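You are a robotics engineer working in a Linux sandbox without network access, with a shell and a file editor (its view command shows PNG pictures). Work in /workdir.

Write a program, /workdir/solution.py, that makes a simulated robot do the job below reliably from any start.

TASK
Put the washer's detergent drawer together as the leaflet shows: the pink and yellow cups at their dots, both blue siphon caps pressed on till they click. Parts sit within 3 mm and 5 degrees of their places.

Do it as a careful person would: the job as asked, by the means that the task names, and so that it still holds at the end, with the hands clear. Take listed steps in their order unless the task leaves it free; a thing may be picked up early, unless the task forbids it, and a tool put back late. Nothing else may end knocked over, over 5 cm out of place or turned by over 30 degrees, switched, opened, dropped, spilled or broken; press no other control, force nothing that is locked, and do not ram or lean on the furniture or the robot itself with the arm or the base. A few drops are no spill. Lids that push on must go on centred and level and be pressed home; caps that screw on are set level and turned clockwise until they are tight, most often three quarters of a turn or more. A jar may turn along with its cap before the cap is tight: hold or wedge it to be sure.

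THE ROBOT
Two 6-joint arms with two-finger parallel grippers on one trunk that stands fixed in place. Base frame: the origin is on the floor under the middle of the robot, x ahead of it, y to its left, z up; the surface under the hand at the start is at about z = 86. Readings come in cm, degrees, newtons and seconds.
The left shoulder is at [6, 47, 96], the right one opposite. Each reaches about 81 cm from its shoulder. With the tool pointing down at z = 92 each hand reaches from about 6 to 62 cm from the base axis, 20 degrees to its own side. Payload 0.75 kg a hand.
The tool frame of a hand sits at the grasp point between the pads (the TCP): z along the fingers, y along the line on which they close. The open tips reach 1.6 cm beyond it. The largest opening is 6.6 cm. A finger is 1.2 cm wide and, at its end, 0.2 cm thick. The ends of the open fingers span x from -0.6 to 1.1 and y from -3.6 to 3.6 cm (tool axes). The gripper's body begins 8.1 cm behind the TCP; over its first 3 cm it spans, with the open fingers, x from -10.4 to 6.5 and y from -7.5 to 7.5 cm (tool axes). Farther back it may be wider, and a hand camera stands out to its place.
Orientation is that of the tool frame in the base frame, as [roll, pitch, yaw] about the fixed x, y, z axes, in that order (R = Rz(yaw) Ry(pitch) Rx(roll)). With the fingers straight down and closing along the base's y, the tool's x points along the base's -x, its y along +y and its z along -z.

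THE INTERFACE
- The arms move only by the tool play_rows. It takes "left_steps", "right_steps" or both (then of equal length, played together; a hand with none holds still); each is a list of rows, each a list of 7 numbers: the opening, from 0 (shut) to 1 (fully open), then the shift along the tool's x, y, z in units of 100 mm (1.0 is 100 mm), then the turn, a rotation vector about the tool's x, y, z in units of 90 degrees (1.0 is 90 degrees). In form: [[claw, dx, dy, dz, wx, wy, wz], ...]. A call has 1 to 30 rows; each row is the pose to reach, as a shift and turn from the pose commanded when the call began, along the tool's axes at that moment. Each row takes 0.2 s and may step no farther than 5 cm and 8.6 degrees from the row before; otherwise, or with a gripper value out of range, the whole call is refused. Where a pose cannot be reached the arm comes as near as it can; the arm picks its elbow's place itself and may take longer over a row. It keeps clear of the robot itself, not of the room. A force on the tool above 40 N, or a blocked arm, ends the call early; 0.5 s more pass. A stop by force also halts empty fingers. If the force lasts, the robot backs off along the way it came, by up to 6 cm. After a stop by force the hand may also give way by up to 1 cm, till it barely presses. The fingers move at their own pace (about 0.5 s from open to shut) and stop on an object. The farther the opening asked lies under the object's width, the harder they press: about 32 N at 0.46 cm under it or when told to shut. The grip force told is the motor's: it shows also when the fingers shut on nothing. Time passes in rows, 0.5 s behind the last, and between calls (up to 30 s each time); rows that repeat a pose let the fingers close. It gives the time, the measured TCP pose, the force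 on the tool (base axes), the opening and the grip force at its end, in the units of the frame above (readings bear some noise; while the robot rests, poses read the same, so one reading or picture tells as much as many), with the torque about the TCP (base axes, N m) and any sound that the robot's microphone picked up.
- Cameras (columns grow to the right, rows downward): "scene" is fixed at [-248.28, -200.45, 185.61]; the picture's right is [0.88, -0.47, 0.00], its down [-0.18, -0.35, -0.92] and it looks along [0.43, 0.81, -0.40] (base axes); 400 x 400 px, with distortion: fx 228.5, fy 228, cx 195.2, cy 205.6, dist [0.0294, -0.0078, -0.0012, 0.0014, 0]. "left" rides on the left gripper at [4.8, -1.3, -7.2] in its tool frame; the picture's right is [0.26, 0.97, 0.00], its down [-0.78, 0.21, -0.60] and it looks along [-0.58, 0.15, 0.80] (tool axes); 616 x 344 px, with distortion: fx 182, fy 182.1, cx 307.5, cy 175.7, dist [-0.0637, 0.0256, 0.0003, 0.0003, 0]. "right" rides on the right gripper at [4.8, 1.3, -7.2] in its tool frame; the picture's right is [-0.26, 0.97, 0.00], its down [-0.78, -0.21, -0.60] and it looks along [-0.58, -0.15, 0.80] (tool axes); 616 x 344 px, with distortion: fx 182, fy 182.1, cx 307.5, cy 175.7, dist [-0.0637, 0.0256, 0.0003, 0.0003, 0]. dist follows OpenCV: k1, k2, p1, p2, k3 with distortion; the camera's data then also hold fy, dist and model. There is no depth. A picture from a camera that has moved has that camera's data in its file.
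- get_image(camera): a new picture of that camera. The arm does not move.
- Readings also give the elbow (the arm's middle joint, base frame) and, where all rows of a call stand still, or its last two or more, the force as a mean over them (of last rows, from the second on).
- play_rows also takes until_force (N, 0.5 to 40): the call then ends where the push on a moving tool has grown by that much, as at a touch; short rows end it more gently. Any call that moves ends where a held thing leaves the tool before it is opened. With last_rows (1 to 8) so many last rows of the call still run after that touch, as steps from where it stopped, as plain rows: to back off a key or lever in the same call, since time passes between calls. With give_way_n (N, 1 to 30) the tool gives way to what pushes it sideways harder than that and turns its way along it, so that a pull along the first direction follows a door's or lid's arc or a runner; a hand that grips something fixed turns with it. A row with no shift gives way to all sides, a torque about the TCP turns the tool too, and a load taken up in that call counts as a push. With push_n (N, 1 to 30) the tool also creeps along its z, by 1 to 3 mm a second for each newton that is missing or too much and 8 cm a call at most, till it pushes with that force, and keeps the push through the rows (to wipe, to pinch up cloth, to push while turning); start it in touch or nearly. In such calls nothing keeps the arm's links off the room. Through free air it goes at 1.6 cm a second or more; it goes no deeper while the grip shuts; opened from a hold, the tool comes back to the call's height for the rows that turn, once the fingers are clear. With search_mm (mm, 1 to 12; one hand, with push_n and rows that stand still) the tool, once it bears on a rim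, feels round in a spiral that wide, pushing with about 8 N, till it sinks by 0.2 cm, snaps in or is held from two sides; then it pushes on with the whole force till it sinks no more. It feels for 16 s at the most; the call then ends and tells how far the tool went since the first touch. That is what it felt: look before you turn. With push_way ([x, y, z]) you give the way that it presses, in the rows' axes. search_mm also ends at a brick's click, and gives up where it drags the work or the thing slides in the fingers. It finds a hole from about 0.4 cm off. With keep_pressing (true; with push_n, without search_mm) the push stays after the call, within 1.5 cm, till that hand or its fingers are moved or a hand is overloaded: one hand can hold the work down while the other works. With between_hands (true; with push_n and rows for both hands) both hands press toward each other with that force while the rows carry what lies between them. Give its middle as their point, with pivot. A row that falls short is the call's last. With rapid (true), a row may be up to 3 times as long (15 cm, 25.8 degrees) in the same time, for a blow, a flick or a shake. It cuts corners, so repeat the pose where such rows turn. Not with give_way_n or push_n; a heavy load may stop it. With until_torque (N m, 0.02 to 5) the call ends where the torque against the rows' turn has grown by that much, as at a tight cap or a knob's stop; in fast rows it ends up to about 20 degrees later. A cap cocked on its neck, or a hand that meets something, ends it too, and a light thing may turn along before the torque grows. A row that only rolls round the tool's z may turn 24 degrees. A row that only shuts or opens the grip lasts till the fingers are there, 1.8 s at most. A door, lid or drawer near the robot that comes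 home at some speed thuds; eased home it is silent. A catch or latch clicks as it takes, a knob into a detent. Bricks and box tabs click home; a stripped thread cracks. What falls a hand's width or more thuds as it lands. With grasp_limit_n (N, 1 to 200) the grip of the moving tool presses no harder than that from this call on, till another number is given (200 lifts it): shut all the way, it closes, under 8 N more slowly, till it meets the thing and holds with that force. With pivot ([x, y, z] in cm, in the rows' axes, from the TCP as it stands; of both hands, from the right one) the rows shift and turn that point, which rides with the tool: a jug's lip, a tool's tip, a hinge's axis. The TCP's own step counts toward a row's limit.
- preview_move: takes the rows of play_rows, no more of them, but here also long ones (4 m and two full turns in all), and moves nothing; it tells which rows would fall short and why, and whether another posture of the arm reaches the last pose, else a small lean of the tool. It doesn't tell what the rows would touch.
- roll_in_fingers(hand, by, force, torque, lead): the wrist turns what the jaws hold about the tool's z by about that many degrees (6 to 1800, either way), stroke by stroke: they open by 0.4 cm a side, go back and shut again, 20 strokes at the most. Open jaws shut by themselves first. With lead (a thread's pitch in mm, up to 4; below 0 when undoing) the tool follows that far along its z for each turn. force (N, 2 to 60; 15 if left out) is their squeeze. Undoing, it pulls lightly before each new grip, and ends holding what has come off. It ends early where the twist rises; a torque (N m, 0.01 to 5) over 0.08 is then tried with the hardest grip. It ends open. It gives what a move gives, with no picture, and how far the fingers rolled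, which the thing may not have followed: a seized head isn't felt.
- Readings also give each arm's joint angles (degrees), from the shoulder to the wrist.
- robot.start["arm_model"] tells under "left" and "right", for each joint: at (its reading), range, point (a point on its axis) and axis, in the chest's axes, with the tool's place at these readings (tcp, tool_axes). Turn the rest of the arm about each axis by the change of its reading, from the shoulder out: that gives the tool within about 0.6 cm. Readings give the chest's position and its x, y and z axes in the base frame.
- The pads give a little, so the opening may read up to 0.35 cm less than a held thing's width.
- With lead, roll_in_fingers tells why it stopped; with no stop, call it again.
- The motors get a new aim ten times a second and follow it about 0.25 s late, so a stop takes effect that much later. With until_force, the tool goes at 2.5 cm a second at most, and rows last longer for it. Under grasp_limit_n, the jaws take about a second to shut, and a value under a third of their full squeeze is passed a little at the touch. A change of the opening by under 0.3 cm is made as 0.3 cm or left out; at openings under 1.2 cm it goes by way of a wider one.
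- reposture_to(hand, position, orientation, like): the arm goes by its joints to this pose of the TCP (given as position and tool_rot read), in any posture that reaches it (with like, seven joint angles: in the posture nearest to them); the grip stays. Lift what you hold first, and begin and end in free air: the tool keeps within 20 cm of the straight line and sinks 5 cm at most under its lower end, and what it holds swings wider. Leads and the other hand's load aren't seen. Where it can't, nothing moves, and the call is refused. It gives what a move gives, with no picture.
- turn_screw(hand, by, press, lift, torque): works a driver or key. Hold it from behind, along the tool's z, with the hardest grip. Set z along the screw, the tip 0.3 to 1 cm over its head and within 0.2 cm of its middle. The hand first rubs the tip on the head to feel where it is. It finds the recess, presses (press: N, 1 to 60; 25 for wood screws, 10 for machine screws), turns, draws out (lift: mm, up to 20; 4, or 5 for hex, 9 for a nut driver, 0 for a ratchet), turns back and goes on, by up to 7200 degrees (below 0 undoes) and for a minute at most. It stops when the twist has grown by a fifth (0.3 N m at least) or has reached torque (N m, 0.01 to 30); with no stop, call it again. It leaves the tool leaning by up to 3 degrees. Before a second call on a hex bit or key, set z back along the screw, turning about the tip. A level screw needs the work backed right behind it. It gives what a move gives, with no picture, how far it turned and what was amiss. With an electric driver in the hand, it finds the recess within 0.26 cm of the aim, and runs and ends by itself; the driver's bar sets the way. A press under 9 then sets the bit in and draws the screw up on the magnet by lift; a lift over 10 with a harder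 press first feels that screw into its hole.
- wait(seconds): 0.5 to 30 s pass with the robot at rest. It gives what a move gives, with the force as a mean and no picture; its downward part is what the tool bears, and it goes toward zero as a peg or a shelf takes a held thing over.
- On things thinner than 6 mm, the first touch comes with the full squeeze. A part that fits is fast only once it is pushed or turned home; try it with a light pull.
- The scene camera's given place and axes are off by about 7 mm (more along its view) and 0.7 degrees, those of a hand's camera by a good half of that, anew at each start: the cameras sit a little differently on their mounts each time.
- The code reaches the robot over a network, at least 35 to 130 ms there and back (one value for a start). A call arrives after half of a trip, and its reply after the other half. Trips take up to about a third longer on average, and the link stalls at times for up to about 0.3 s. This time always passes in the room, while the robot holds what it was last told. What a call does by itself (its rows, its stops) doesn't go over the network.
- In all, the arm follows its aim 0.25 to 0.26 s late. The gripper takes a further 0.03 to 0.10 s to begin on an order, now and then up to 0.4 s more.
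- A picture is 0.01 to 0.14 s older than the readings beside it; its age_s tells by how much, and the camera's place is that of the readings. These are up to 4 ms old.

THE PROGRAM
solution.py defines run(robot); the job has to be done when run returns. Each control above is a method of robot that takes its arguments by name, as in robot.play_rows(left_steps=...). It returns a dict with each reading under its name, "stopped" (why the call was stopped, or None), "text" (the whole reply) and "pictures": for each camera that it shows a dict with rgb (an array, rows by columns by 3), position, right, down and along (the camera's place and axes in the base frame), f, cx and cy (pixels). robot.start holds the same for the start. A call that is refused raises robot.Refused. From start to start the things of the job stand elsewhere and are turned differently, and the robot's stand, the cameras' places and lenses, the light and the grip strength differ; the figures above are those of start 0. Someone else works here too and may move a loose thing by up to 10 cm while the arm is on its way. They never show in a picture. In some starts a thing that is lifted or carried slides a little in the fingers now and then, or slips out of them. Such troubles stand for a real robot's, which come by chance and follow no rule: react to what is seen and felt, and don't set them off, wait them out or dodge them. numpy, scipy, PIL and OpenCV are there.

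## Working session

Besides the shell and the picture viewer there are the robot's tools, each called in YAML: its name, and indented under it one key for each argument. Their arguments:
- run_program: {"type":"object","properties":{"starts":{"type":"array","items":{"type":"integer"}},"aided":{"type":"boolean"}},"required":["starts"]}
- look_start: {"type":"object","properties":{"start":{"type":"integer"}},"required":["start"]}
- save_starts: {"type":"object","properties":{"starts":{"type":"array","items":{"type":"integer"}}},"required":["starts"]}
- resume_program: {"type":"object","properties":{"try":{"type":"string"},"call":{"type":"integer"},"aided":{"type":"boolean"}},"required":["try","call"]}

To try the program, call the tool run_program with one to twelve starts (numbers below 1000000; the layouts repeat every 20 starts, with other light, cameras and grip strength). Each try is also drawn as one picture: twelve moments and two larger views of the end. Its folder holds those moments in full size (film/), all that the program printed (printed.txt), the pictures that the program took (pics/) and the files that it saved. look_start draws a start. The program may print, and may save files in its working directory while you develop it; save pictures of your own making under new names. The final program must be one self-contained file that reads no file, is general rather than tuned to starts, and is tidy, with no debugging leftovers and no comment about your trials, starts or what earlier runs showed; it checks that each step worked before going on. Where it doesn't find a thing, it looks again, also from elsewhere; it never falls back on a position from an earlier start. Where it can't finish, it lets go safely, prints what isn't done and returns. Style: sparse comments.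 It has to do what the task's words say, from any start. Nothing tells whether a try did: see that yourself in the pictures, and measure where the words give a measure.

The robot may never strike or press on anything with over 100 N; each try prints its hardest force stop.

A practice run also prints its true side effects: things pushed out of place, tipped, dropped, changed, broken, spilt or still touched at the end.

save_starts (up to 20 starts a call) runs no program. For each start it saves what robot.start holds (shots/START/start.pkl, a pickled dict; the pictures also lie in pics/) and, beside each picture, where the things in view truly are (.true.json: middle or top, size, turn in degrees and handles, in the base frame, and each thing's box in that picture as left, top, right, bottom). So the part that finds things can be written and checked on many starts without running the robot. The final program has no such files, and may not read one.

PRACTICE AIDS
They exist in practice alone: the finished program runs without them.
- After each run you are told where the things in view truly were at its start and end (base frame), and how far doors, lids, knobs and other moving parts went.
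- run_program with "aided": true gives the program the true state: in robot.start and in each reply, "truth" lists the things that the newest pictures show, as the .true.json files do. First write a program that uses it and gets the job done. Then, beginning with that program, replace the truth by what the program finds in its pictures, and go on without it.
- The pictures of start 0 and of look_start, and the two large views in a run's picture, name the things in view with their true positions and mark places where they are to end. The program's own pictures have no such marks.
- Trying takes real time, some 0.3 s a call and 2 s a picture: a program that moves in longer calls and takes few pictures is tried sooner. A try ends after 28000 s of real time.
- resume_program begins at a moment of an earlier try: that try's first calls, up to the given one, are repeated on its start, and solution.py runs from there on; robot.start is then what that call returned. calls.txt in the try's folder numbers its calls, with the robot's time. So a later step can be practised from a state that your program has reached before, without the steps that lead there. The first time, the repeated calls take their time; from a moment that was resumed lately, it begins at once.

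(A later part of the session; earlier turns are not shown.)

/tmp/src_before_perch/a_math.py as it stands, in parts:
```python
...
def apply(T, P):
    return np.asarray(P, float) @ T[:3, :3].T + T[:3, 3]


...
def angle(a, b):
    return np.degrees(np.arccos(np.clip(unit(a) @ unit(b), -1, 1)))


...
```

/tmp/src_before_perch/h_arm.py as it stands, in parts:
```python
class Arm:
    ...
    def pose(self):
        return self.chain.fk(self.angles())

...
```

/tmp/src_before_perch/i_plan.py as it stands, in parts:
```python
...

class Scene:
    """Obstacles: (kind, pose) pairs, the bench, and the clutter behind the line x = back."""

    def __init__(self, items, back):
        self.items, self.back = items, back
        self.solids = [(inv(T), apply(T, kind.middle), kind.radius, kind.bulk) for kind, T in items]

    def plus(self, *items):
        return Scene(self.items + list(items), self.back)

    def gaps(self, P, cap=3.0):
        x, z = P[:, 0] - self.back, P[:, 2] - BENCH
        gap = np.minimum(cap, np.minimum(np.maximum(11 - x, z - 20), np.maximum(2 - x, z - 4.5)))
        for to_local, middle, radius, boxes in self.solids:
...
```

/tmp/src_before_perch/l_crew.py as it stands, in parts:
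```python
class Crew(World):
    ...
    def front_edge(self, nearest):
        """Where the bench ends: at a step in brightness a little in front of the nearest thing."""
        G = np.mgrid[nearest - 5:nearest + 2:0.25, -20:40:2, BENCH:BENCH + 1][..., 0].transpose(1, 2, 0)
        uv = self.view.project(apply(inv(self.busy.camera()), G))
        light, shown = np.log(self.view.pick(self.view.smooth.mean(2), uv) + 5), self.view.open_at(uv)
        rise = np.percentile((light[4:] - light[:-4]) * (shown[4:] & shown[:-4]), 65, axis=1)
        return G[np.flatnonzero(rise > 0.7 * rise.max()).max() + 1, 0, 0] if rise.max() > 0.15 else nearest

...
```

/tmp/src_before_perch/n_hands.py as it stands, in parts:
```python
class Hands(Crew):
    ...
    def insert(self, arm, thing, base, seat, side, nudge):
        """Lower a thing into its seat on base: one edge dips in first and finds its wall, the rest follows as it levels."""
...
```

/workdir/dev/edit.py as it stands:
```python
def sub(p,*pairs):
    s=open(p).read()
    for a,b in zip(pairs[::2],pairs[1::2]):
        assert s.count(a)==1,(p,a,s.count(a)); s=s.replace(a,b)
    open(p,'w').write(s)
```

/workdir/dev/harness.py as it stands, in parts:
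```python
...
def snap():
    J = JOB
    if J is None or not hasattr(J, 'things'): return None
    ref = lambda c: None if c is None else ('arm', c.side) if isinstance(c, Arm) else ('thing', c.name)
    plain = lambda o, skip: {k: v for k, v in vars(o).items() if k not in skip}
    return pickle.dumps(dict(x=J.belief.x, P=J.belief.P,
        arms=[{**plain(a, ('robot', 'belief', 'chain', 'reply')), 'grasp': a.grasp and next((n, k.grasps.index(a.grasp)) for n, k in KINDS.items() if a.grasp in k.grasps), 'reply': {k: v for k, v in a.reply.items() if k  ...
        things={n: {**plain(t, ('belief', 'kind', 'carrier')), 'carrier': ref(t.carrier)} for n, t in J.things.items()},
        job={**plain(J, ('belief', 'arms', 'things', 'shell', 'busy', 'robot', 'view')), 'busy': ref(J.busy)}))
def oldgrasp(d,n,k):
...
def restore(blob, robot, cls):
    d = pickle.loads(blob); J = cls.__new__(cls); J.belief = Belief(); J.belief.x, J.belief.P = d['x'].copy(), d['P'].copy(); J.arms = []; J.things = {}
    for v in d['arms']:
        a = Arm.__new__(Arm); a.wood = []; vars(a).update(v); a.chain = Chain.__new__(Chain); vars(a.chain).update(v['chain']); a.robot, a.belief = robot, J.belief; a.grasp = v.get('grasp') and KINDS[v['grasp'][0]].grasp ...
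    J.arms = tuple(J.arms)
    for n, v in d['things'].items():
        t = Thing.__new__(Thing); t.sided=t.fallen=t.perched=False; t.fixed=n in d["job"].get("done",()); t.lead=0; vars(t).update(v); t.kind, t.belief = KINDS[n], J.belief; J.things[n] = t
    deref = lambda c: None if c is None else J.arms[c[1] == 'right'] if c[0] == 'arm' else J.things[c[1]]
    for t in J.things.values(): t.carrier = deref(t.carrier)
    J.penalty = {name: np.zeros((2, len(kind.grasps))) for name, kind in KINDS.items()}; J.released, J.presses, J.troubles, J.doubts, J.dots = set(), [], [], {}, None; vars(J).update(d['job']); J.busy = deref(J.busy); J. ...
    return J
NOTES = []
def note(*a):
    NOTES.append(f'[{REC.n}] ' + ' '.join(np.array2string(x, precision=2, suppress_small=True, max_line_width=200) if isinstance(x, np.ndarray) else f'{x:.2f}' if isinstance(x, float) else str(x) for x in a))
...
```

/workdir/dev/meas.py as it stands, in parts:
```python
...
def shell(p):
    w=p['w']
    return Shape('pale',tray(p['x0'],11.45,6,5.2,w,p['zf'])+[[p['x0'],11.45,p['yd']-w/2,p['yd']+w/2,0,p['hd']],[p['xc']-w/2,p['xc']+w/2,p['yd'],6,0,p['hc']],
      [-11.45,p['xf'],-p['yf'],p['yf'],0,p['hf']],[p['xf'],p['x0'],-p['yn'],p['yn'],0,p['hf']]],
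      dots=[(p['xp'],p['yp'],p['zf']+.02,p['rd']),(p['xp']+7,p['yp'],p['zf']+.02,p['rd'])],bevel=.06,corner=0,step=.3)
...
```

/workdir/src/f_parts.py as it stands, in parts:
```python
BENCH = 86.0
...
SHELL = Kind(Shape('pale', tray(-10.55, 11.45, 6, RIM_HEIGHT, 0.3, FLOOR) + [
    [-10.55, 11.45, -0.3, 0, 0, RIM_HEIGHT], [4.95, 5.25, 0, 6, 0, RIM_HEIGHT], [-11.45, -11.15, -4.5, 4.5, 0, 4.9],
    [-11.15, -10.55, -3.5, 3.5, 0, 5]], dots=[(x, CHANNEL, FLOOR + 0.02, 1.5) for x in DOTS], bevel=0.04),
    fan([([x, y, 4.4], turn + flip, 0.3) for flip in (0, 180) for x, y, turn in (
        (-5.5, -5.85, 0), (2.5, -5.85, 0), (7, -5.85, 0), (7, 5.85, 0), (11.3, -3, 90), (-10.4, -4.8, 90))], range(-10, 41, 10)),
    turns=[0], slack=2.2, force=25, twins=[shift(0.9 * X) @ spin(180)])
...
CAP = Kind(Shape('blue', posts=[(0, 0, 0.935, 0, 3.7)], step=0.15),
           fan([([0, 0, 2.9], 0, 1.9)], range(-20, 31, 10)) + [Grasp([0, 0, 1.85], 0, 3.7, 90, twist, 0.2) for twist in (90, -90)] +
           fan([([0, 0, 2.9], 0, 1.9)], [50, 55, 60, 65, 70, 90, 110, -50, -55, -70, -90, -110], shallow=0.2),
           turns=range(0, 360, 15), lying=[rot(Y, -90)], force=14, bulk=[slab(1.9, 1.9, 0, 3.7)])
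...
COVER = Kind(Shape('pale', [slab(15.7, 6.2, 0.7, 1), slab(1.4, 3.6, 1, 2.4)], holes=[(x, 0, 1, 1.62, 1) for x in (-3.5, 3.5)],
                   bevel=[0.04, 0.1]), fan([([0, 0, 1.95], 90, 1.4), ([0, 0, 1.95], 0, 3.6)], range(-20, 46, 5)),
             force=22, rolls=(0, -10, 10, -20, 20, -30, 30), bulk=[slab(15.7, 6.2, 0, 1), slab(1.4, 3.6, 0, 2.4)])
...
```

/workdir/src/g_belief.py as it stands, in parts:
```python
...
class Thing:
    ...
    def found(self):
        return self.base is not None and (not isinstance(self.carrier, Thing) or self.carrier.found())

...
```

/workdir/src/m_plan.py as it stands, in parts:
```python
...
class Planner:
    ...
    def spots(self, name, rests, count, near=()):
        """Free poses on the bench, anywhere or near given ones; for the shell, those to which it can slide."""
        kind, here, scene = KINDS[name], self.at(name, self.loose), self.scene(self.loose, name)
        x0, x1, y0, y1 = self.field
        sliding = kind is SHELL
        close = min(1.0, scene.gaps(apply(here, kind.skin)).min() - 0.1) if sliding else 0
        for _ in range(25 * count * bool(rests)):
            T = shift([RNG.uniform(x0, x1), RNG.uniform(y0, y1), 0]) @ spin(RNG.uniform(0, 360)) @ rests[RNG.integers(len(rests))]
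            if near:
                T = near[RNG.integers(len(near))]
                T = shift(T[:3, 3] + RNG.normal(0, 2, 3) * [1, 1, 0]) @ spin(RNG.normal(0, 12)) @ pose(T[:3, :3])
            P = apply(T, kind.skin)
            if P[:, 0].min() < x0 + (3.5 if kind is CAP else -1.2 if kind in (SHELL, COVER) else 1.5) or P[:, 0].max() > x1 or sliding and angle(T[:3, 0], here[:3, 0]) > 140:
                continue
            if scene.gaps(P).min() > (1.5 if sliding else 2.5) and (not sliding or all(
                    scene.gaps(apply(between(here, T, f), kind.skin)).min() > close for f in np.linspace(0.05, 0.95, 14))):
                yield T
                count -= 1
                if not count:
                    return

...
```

```bash
cd /workdir && grep -n "\.field\|\.back\b" src/*.py dev/harness.py dev/ana.py | cut -c1-170; cat src/n_hands.py
```

```text
src/i_plan.py:17:        self.items, self.back = items, back
src/i_plan.py:21:        return Scene(self.items + list(items), self.back)
src/i_plan.py:24:        x, z = P[:, 0] - self.back, P[:, 2] - BENCH
src/l_crew.py:10:        self.field, self.busy = (20, 60, -20, 40), None
src/l_crew.py:13:        return Scene([(t.kind, t.pose()) for t in self.known(*but) if not isinstance(t.carrier, Arm)], self.field[1])
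src/l_crew.py:71:        self.field = self.front_edge(P[:, 0].min()), P[:, 0].max(), P[:, 1].min(), P[:, 1].max() + 5
src/l_crew.py:72:        note('FIELD', np.array(self.field), P[:, 0].min())
src/m_plan.py:15:        self.arms, self.loose, self.riding, self.seats, self.field = arms, loose, riding, seats, field
src/m_plan.py:23:        return Scene([(KINDS[n], T) for n, T in poses.items() if n not in but and T is not self.loose.get(self.held)], self.field[1])
src/m_plan.py:65:        x0, x1, y0, y1 = self.field
src/o_job.py:16:        return Planner(self.arms, loose, riding, {n: T for n, T in self.seats.items() if n not in self.done}, self.field, self.penalty, held)


class Hands(Crew):
    """Picks things up, puts them down and fits them into the shell."""

    def hover(self, arm, tool, rises):
        """Go above a tool pose, by the first of the rises that leaves room."""
        scene, load = self.scene(), self.load(arm)
        postures = [q for q in (raised(arm.chain, tool, rise) for rise in rises) if q is not None]
        if not postures:
            raise Trouble('a pose is out of reach')
        self.travel(arm, max(postures, key=lambda q: min(0.8, *scene.room(arm.chain, q, arm.span(), load))))

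    def take(self, thing, way):
        arm, grasp, kind = way.arm, way.grasp, thing.kind
        grip = inv(thing.pose()) @ way.tools[0]
        arm.opening = 6.6
        self.hover(arm, way.tools[0], (6, 8, 11))
        self.expect(arm, thing)
        scene, q = self.scene(), arm.chain.ik(thing.pose() @ grip)
        if q is None:
            raise Trouble('a pose is out of reach')
        arm.opening = max(np.minimum(6.6, grasp.width + np.array([kind.slack, 1.3, NARROW])), key=lambda o: min(0.25, scene.room(arm.chain, q, o)[0]))
        arm.line(shift(2.3 * Z) @ thing.pose() @ grip, stride=1.5)
        self.expect(arm, thing)
        for _ in range(3):
            arm.line(thing.pose() @ grip, stride=0.7)
            self.look(arm, thing)
            note('grip miss', log6(inv(thing.pose() @ grip) @ arm.pose()))
            if np.abs(log6(inv(thing.pose() @ grip) @ arm.pose())[:3]).max() < 0.2:
                break
        before = inv(arm.pose()) @ thing.pose()
        arm.fingers(0, grasp_limit_n=kind.force)
        note('width', arm.width, grasp.width, arm.reply[arm.side + '_grip_force'])
        if not -0.5 < arm.width - grasp.width < 0.6:
            thing.doubt(*thing.jolt())
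            thing.upset()
            raise Lost(f'the grip on the {thing.name} missed')
        ideal = inv(grasp.tool) @ kind.nearest(inv(grasp.tool), before)
        slip = log6(shift(-PAD) @ before @ inv(ideal) @ shift(PAD)) * [1, 0, 1, 0, 1, 0]
        thing.put(shift(PAD) @ exp6(slip) @ shift(-PAD) @ ideal, arm, 0.08, 0.04, 0.08, 0.7, 1.2, 0.7)
        arm.grasp, thing.fallen = grasp, False

    def lift(self, arm, rise):
        q = raised(arm.chain, arm.pose(), rise)
        if q is None:
            raise Trouble('a pose is out of reach')
        arm.line(shift(1.5 * Z) @ arm.pose(), arm.chain.fk(q), stride=1.2)
        self.check_grip(arm)

    def steer(self, arm, thing, *poses, **options):
        """Move the held thing through poses."""
        went = arm.line(*[T @ inv(thing.local()) for T in poses], **options)
        self.check_grip(arm)
        return went

    def carry(self, arm, thing, T, rise, rises):
        """Take the held thing above T; gives its turn about T that suits the arm."""
        way = best_way(Holds([arm], thing.kind, T, rise, False, self.scene(), [arm.grasp]))
        if way.cost == np.inf:
            raise Trouble(f'the {thing.name} cannot be put there')
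        turn = thing.kind.nearest(T, way.tools[0] @ thing.local())
        self.hover(arm, T @ turn @ inv(thing.local()), rises)
        thing.doubt(0.06, 0.01, 0.08, 0.2, 1, 0.2)
        return turn

    def release(self, arm):
        width, arm.grasp = arm.width, None
        arm.fingers(width + RELEASE + 0.1)

    def set_down(self, arm, thing, spot):
        T = spot @ self.carry(arm, thing, spot, 3, (3, 5))
        self.look(arm, thing)
        self.steer(arm, thing, shift(0.1 * Z) @ T, stride=0.7, free=False)
        T, hooked = thing.pose(), arm.grasp.fee
        self.release(arm)
        thing.rest(T, 0.3, 10 if thing.kind is CAP else 3)
        thing.upset()
        arm.fingers(arm.opening + 0.5)
        if hooked:
            arm.line(arm.pose() @ shift(-2 * Z))
        self.lift(arm, 5)
        self.expect(arm, thing)

    def slide(self, arm, spot):
        shell = self.shell
        self.steer(arm, shell, *shift(0.25 * Z) @ sweep(shell.pose(), spot), spot, stride=1.5, free=False)
        T = shell.pose()
        self.release(arm)
        shell.rest(T, 0.3, 2)
        self.lift(arm, 6)
        self.expect(arm, shell)

    def insert(self, arm, thing, base, seat, side, nudge):
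        """Lower a thing into its seat on base: one edge dips in first and finds its wall, the rest follows as it levels."""
        travel, lean, nod, aside, stops, enough, shy, rails = ENTRIES[thing.kind]
        slant = np.array([np.sign(nod) * side, side, 0]) * aside

        def go(*steps, touching=True):
            poses = [shift(seat[:3, 3] + push * slant + height * Z + (nudge + shy * X) * (height > travel - 1)) @
                     pose(rot([-lean, nod, 0], side * tilt) @ seat[:3, :3]) for height, push, tilt in steps]
            went = self.steer(arm, thing, *[base.pose() @ T for T in poses], stride=0.3 if len(steps) > 1 else 0.6, free=not touching,
                              **{'until_force': 18} if touching else {})
            if touching:
                self.shell.doubt(0.1, 0.1, 0, 0, 0, 0.7)
                thing.doubt(0.04, 0.01, 0.04, 0.3, 1, 0.3)
            self.look(arm, *dict.fromkeys((self.shell, base, thing)))
            if rails:
                self.track(arm, self.view, self.things['cover'])
            miss = (inv(base.pose()) @ thing.pose() - poses[-1])[:3, 3]
            note('GO', thing.name, np.array(steps[-1]), 'miss', miss, log6(inv(base.pose()) @ thing.pose() @ inv(poses[-1]))[3:], 'F', arm.reply[arm.side + '_wrist_force'][2])
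            return miss if went else miss + 9 * Z

        def passed(steps):
            height = steps[-1][0]
            for _ in range(3 if rails and height == travel else 1):
                astray, _, short = go(*steps)
                if abs(astray) < 0.17 or short > 0.38:
                    break
            if rails and height > 0 and abs(astray) > 0.45:
                return False
            if rails and 0.6 < short < travel - 1 and height == 0:
                short = go((-0.8, 0, 0))[2] - 0.8
            return short < (0.38 if height else enough) or rails and height > 0 and height + short < travel - 1

        for _ in range(4):
            if (np.abs(go((travel + 0.55 + (0.08 if shy else 0.04) * lean, -1, 1), touching=False)) < [0.12, 0.14, 0.4]).all():
                break
        stages = [[(height, 0, 0)] for height in (*stops, 0)]
        if lean:
            depth = max(travel - 0.9, 0)
            stages = [[(travel, -1, 1)], [(travel - 0.05, 0.6, 1), ((travel + depth) / 2, 0.8, 0.5), (depth, 0.9, 0)], *stages]
        if all(map(passed, stages)):
            return True
        self.steer(arm, thing, shift((BENCH + seat[2, 3] + travel + 1 - thing.pose()[2, 3] + FLOOR) * Z) @ thing.pose(), free=False)
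        thing.doubt(*np.multiply(0.6, thing.jolt()))
        self.shell.doubt(0.2, 0.2, 0, 0, 0, 1)
        self.look(arm, self.shell, thing)
        return False

    def fit_in(self, arm, thing, base, seat):
        shell = self.shell
        seat = seat @ self.carry(arm, thing, base.pose() @ seat, 6, BENCH + RIM_HEIGHT - (base.pose() @ seat)[2, 3] + np.array([2, 3.5, 5]))
        self.expect(arm, shell)
        self.look(arm, *dict.fromkeys((base, thing)))
        mark('above ' + thing.name)
        tool = base.pose() @ seat @ inv(thing.local())
        side = np.sign(-tool[:3, 2] @ base.pose()[:3, 1] + 1e-6)
        lean, nod = ENTRIES[thing.kind][1:3]
        leant = [base.pose() @ shift(seat[:3, 3] + 6 * Z) @ pose(rot([-lean, nod, 0], s) @ seat[:3, :3]) @ inv(thing.local()) for s in (side, -side)]
        strain = arm.chain.strain(arm.chain.solve(np.array(leant)))
        sides = [s for s, cost in zip((side, -side), strain) if cost <= strain.min() + 2]
        unsure = unit(tool[:3, 0] @ base.pose()[:3, :3] * [1, 1, 0]) if thing.kind is CAP else X
        if not any(self.insert(arm, thing, base, seat, side, step * unsure) for side, step in zip(sides * 4, (0, 0, 0.15, -0.15))):
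            raise Trouble(f'the {thing.name} does not go in')
        self.release(arm)
        thing.put(inv(shell.pose()) @ base.pose() @ seat, shell, 0.12, 0.12, 0.3, 2, 2, 1.5)
        shell.doubt(0.05, 0.05, 0, 0, 0, 0.3)
        self.lift(arm, 4.5)

    def press(self, thing):
        """Press a cap home with the shut fingertips; tells whether it clicked."""
        scene, top = self.scene(), apply(thing.pose(), 3.7 * Z)
        aims = [(tilt, aimed(yaw, tilt, top) @ shift([-0.39 - 0.04 * min(tilt, 10), 0, -1.6])) for yaw in range(0, 360, 15) for tilt in range(0, 36, 5)]
        options = [(arm.chain.strain(q) + (tilt / 20) ** 2 + 0.5 * (arm is not self.busy), arm, T, q)
                   for arm in self.arms for (tilt, T), q in zip(aims, arm.chain.solve(np.array([T for _, T in aims])))]
        for cost, arm, tool, q in sorted(options, key=first):
            if cost == np.inf:
                raise Trouble(f'the {thing.name} is out of reach')
            if scene.room(arm.chain, q, 0)[1] > 1.5:
                break
        note('press', arm.side, cost, tipped(tool @ pose(rot(X, 180))))
        arm.opening = 3.5
        self.hover(arm, tool, (2.5, 4))
        self.expect(arm, self.shell)
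        self.look(arm, thing)
        tool = shift(apply(thing.pose(), 3.7 * Z) - top) @ tool
        arm.opening, clicks = 0, arm.clicks
        arm.line(shift(Z) @ tool, hold=3)
        if arm.line(shift(-0.1 * Z) @ tool, stride=0.4, free=False):
            note('touch', arm.reading[:3, 3], np.array(arm.reply[arm.side + '_wrist_force']))
            arm.bear_down()
        self.lift(arm, 3)
        arm.fingers(4)
        self.shell.doubt(0.4, 0.4, 0, 0, 0, 1.5)
        self.look(arm, self.shell, thing)
        return arm.clicks > clicks
```

```bash
cd /workdir && cat > /tmp/e.py <<'E'
import sys; sys.path.insert(0,'dev')
from edit import sub
sub('src/i_plan.py','''class Scene:
    """Obstacles: (kind, pose) pairs, the bench, and the clutter behind the line x = back."""

    def __init__(self, items, back):
        self.items, self.back = items, back
''','''class Field:
    """The bench as far as it is free of clutter: from its front edge out to the line x = back, and round the points P of the parts."""

    def __init__(self, front, back, P):
        self.front, self.sides, self.ys = front, (P[:, 1].min(), P[:, 1].max() + 5), np.arange(-60, 70, 2)
        self.backs = np.array([P[np.abs(P[:, 1] - y) < 4, 0].max(initial=back) for y in self.ys])

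    def beyond(self, P):
        return P[:, 0] - np.interp(P[:, 1], self.ys, self.backs)


class Scene:
    """Obstacles: (kind, pose) pairs, the bench, and the clutter beyond the field."""

    def __init__(self, items, field):
        self.items, self.field = items, field
''','Scene(self.items + list(items), self.back)','Scene(self.items + list(items), self.field)',
'x, z = P[:, 0] - self.back, P[:, 2] - BENCH','x, z = self.field.beyond(P), P[:, 2] - BENCH')
sub('src/l_crew.py','self.field, self.busy = (20, 60, -20, 40), None','self.field, self.busy = Field(20, 60, np.array([[40, -20], [40, 35]])), None',
'Arm)], self.field[1])','Arm)], self.field)',
'''        self.field = self.front_edge(P[:, 0].min()), P[:, 0].max(), P[:, 1].min(), P[:, 1].max() + 5
        note('FIELD', np.array(self.field), P[:, 0].min())
''','''        back = (apply(self.shell.pose(), SHELL.skin) if self.shell.found() else P)[:, 0].max()
        self.field = Field(self.front_edge(P[:, 0].min()), back, P)
        note('FIELD', self.field.front, back, self.field.backs.max(), P[:, 0].min())
''')
sub('src/m_plan.py','self.loose.get(self.held)], self.field[1])','self.loose.get(self.held)], self.field)',
'        x0, x1, y0, y1 = self.field\n','        x0, x1, (y0, y1) = self.field.front, self.field.backs.max(), self.field.sides\n',
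'''            if P[:, 0].min() < x0 + (3.5 if kind is CAP else -1.2 if kind in (SHELL, COVER) else 1.5) or P[:, 0].max() > x1 or sliding and angle(T[:3, 0], here[:3, 0]) > 140:
                continue
''','''            if P[:, 0].min() < x0 + (3.5 if kind is CAP else -1.2 if kind in (SHELL, COVER) else 1.5) or self.field.beyond(P).max() > 0.5:
                continue
            if sliding and angle(T[:3, 0], here[:3, 0]) > 140:
                continue
''')
sub('dev/harness.py',"job={**plain(J, ('belief', 'arms', 'things', 'shell', 'busy', 'robot', 'view')), 'busy': ref(J.busy)}))","job={**plain(J, ('belief', 'arms', 'things', 'shell', 'busy', 'robot', 'view')), 'busy': ref(J.busy), 'field': vars(J.field)}))",
"J.robot = robot\n    return J","J.robot = robot\n    f = J.field; J.field = Field(20, 60, np.array([[40, -20], [40, 35]])) if isinstance(f, dict) else Field(f[0], f[1], np.array([[30, f[2]], [30, f[3] - 5]]))\n    if isinstance(f, dict): vars(J.field).update(f)\n    return J")
E
python3 /tmp/e.py && dev/build.sh dev/harness.py dev/x3.py && cat dev/ok.sh; cat src/h_arm.py
```

```text
#!/bin/bash
# usage: ok.sh NNN : offsets, snaps and troubles of a batch
cd /workdir; export OMP_NUM_THREADS=1
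python dev/sc.py "$1_*" | cut -c5-
for d in runs/$1_*; do echo ${d#runs/} snaps $(grep -c 'snap' $d/notes.txt) shifted $(grep -c SHIFTED $d/notes.txt) $(grep TROUBLE $d/notes.txt | sed 's/TROUBLE the//' | cut -c1-60); done


class Arm:
    """One arm: where it truly is, and moves that allow for the sag and friction of its joints."""
    PLAY = np.array([0.12, 0.2, 0.25, 0.5, 0.3, 0.3])
    GIVE = np.array([0.18, 0.18, 0.165, 0.36, 0.36, 0])  # degrees per N m

    def __init__(self, robot, side, belief):
        start = robot.start
        self.robot, self.side, self.belief = robot, side, belief
        self.chain = Chain(start['arm_model'][side], start['chest position'])
        self.offsets = belief.slot(spread(*[1.6] * 6))
        self.play = belief.slot(spread(*self.PLAY))
        self.mount = belief.slot(spread(0.3, 0.3, 0.5, 0.3, 0.3, 0.3))
        self.read(start)
        self.lens = inv(self.reading) @ self.camera_of(start['pictures'][side])
        self.opening, self.lag, self.travelled = min(self.width, 6.6), np.zeros((2, 6)), 0
        self.command, self.grasp, self.clicks, self.wood = None, None, 0, []
        self.calibrate(View(start['pictures'][side]))

    def calibrate(self, view):
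        """Find how the camera sits on its mount from the outline of the fingers."""
        def model():
            return inv(self.eye())
        found = fit(view, Fingers(self.width), *self.belief.expect(model, self.mount))
        if found and found[3] > 0.3:
            self.belief.absorb(model, self.mount, *found[:3])

    @staticmethod
    def camera_of(picture):
        u, _, v = np.linalg.svd(np.array([picture['right'], picture['down'], picture['along']]).T)
        return pose(u @ v, picture['position'])

    def read(self, reply):
        self.reply, self.width = reply, reply[self.side + '_width']
        turn = Rotation.from_euler('xyz', reply[self.side + '_tool_rot'], degrees=True)
        self.reading = pose(turn.as_matrix(), reply[self.side + '_position'])
        self.q = np.array(reply[self.side + '_joint angles'])[Chain.USED]
        self.refine()

    def refine(self):
        exact = self.chain.ik(self.reading)
        if exact is not None and np.abs(exact - self.q).max() < 8:
            self.q = exact

    def bias(self):
        return self.belief.x[self.offsets] + self.belief.x[self.play]

    def angles(self):
        return self.q + self.bias()

    def pose(self):
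        return self.chain.fk(self.angles())

    def slots(self):
        return np.r_[self.offsets, self.play]

    def eye(self):
        return self.lens @ exp6(self.belief.x[self.mount])

    def camera(self):
        return self.pose() @ self.eye()

    def softness(self, q):
        """Sag and friction of each joint in degrees."""
        elbow, wrist, _ = self.chain.joints(q)
        inner, outer = [np.hypot(*(p - self.chain.shoulder)[:2]) for p in (elbow, wrist)]
        return np.array([0, 0.0235 * outer, 0.02 * (outer - inner), 0, 0, 0]), np.array([0.25, 0.0135 * outer, 0.35, 0.16, 0.18, 0.25])

    def anchor(self):
        """Give the arm an absolute order, so that its commanded pose is known again."""
        for rise in (0.3, 1.5, 4):
            T = shift(rise * Z) @ self.reading
            q = self.chain.ik(T)
            try:
                if q is not None:
                    self.read(self.robot.reposture_to(
                        hand=self.side, position=T[:3, 3].tolist(), like=self.reply[self.side + '_joint angles'],
                        orientation=Rotation.from_matrix(T[:3, :3]).as_euler('xyz', degrees=True).tolist()))
                    self.command = q
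                    return
            except self.robot.Refused:
                pass
        self.command = self.q - self.softness(self.q)[0]

    def send(self, commands, **options):
        """Play commanded joint angles, in rows and calls of lawful size; tells whether they ran to the end."""
        steps = [self.command]
        for q in commands:
            d = log6(inv(self.chain.fk(steps[-1])) @ self.chain.fk(q))
            steps += list(np.linspace(steps[-1], q, int(max(np.linalg.norm(d[:3]) / 4, np.linalg.norm(d[3:]) / 6.5)) + 2)[1:])
        for k in range(1, len(steps), 24):
            origin, before, self.command = inv(self.chain.fk(steps[k - 1])), self.q, None
            rows = [[self.opening / 6.6, *(log6(origin @ self.chain.fk(q)) / [10, 10, 10, 90, 90, 90]).tolist()] for q in steps[k:k + 24]]
            try:
                self.read(self.robot.play_rows(**{self.side + '_steps': rows}, **options))
            except self.robot.Refused:
                note('REFUSED')
                return False
            self.clicks += 'snap' in str(self.reply.get('heard'))
            self.travelled += np.abs(self.q - before).sum()
            if self.reply['stopped']:
                return False
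        self.command = steps[-1]
        return True

    def follow(self, path, stride=3.2, hold=0, free=True, **options):
        """Go through the true joint angles in path, by at most stride (cm) a row."""
        if self.command is None:
            self.anchor()
        here, commands = self.q, []
        sag, friction = self.softness(here)
        way = np.clip((self.command - here + sag + self.lag.mean(0)) / np.maximum(friction - (self.lag[1] - self.lag[0]) / 2, 0.05), -1, 1)
        for goal in np.array(path) - self.bias():
            probes = [self.chain.fk(here + (goal - here) * f) for f in np.linspace(0, 1, 7)]
            steps = np.array([log6(inv(a) @ b) for a, b in zip(probes, probes[1:])])
            rows = 6 * max(np.linalg.norm(steps[:, :3], axis=1).max() / stride, np.linalg.norm(steps[:, 3:], axis=1).max() / min(5.5, 4 * stride))
            rows = max(1, int(np.ceil(rows)))
            for k in range(1, rows + 1):
                q = here + (goal - here) * k / rows
                sag, friction = self.softness(q)
                way = np.clip(way + (goal - here) / rows / 0.06, -1, 1)
                commands.append(q - sag + friction * way - (self.lag[0] * (1 - way) + self.lag[1] * (1 + way)) / 2)
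            here, last = goal, goal - here
        if not self.send(commands + commands[-1:] * hold, **options):
            return False
        miss = self.q - here
        note('J', self.side, stride, free, np.r_[miss, way, last, self.lag.ravel(), here].round(3).tolist())
        if free:
            side = (way > 0).astype(int), np.arange(6)
            learnt = (0.3 if stride > 1 else 0.6) * np.clip(miss, -0.5, 0.5) * (np.abs(way) == 1)
            self.lag[side] = np.clip(self.lag[side] + learnt, -0.8, 0.8)
        if np.abs(miss).max() > 4:
            self.command = None
        return True

    def line(self, *poses, stride=1.0, hold=1, **options):
        """Move the tool in straight lines through true poses."""
        path, here = [], self.pose()
        for T in poses:
            d = log6(inv(here) @ T)
            n = max(1, int(np.ceil(max(np.linalg.norm(d[:3]) / stride, np.linalg.norm(d[3:]) / 4) * 1.1)))
            path += [self.chain.ik(between(here, T, k / n)) for k in range(1, n + 1)]
            here = T
        if any(q is None for q in path) or np.abs(np.diff([self.angles(), *path], axis=0)).max() > 60:
            raise Trouble('a pose is out of reach')
        return self.follow(path, stride, hold, **options)

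    def bear_down(self):
        """Press straight down, harder and harder, till something clicks: the orders lie beyond the joints by as much as these give."""
        start, clicks = self.command, self.clicks
        levers = np.degrees([(self.chain.fk(self.q + d) - self.chain.fk(self.q))[2, 3] for d in np.eye(6)]) / 100
        for force in (20, 27, 33, 39, 45, 51, 57):
            goal = start - self.GIVE * levers * force
            if not self.send([*np.linspace(self.command, goal, 8)[1:], goal, goal]):
                return
            note('pressed', force, self.reading[:3, 3], np.array(self.reply[self.side + '_wrist_force']), self.clicks - clicks)
            if self.clicks > clicks or np.linalg.norm(self.reply[self.side + '_wrist_force']) > 34.5:
                break
        self.send(np.linspace(self.command, start, 5)[1:])

    def fingers(self, opening, **options):
        if self.command is None:
            self.anchor()
        self.opening = min(opening, 6.6)
        return self.send([self.command] * 2, **options)

    def open(self):
        """Have an empty hand open on its next move."""
        if not self.grasp:
            self.opening = 6.6

    def empty(self):
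        return self.width < self.grasp.width - min(0.6, 0.7 * self.grasp.width) or 'left the tool' in str(self.reply['stopped'])

    def span(self):
        return self.grasp.width if self.grasp else self.opening

    def picture(self):
        picture = self.robot.get_image(camera=self.side)['pictures'][self.side]
        self.reading = self.camera_of(picture) @ inv(self.lens)
        self.refine()
        keep = np.exp(-0.01 - self.travelled / 60)
        self.belief.fade(self.play, keep, (1 - keep ** 2) * spread(*self.PLAY))
        self.travelled = 0
        view = View(picture)
        view.cover([apply(inv(self.eye()), hull) for hull in Fingers(self.width).hulls])
        self.wood += view.bench_colour(self.camera())
        view.balance(np.percentile(self.wood or [WOOD], 70, axis=0).tolist())
        return view


class Trouble(Exception):
    """A step went wrong; the hand may still hold its part."""


class Lost(Trouble):
    """A part is not where it was thought to be."""
```

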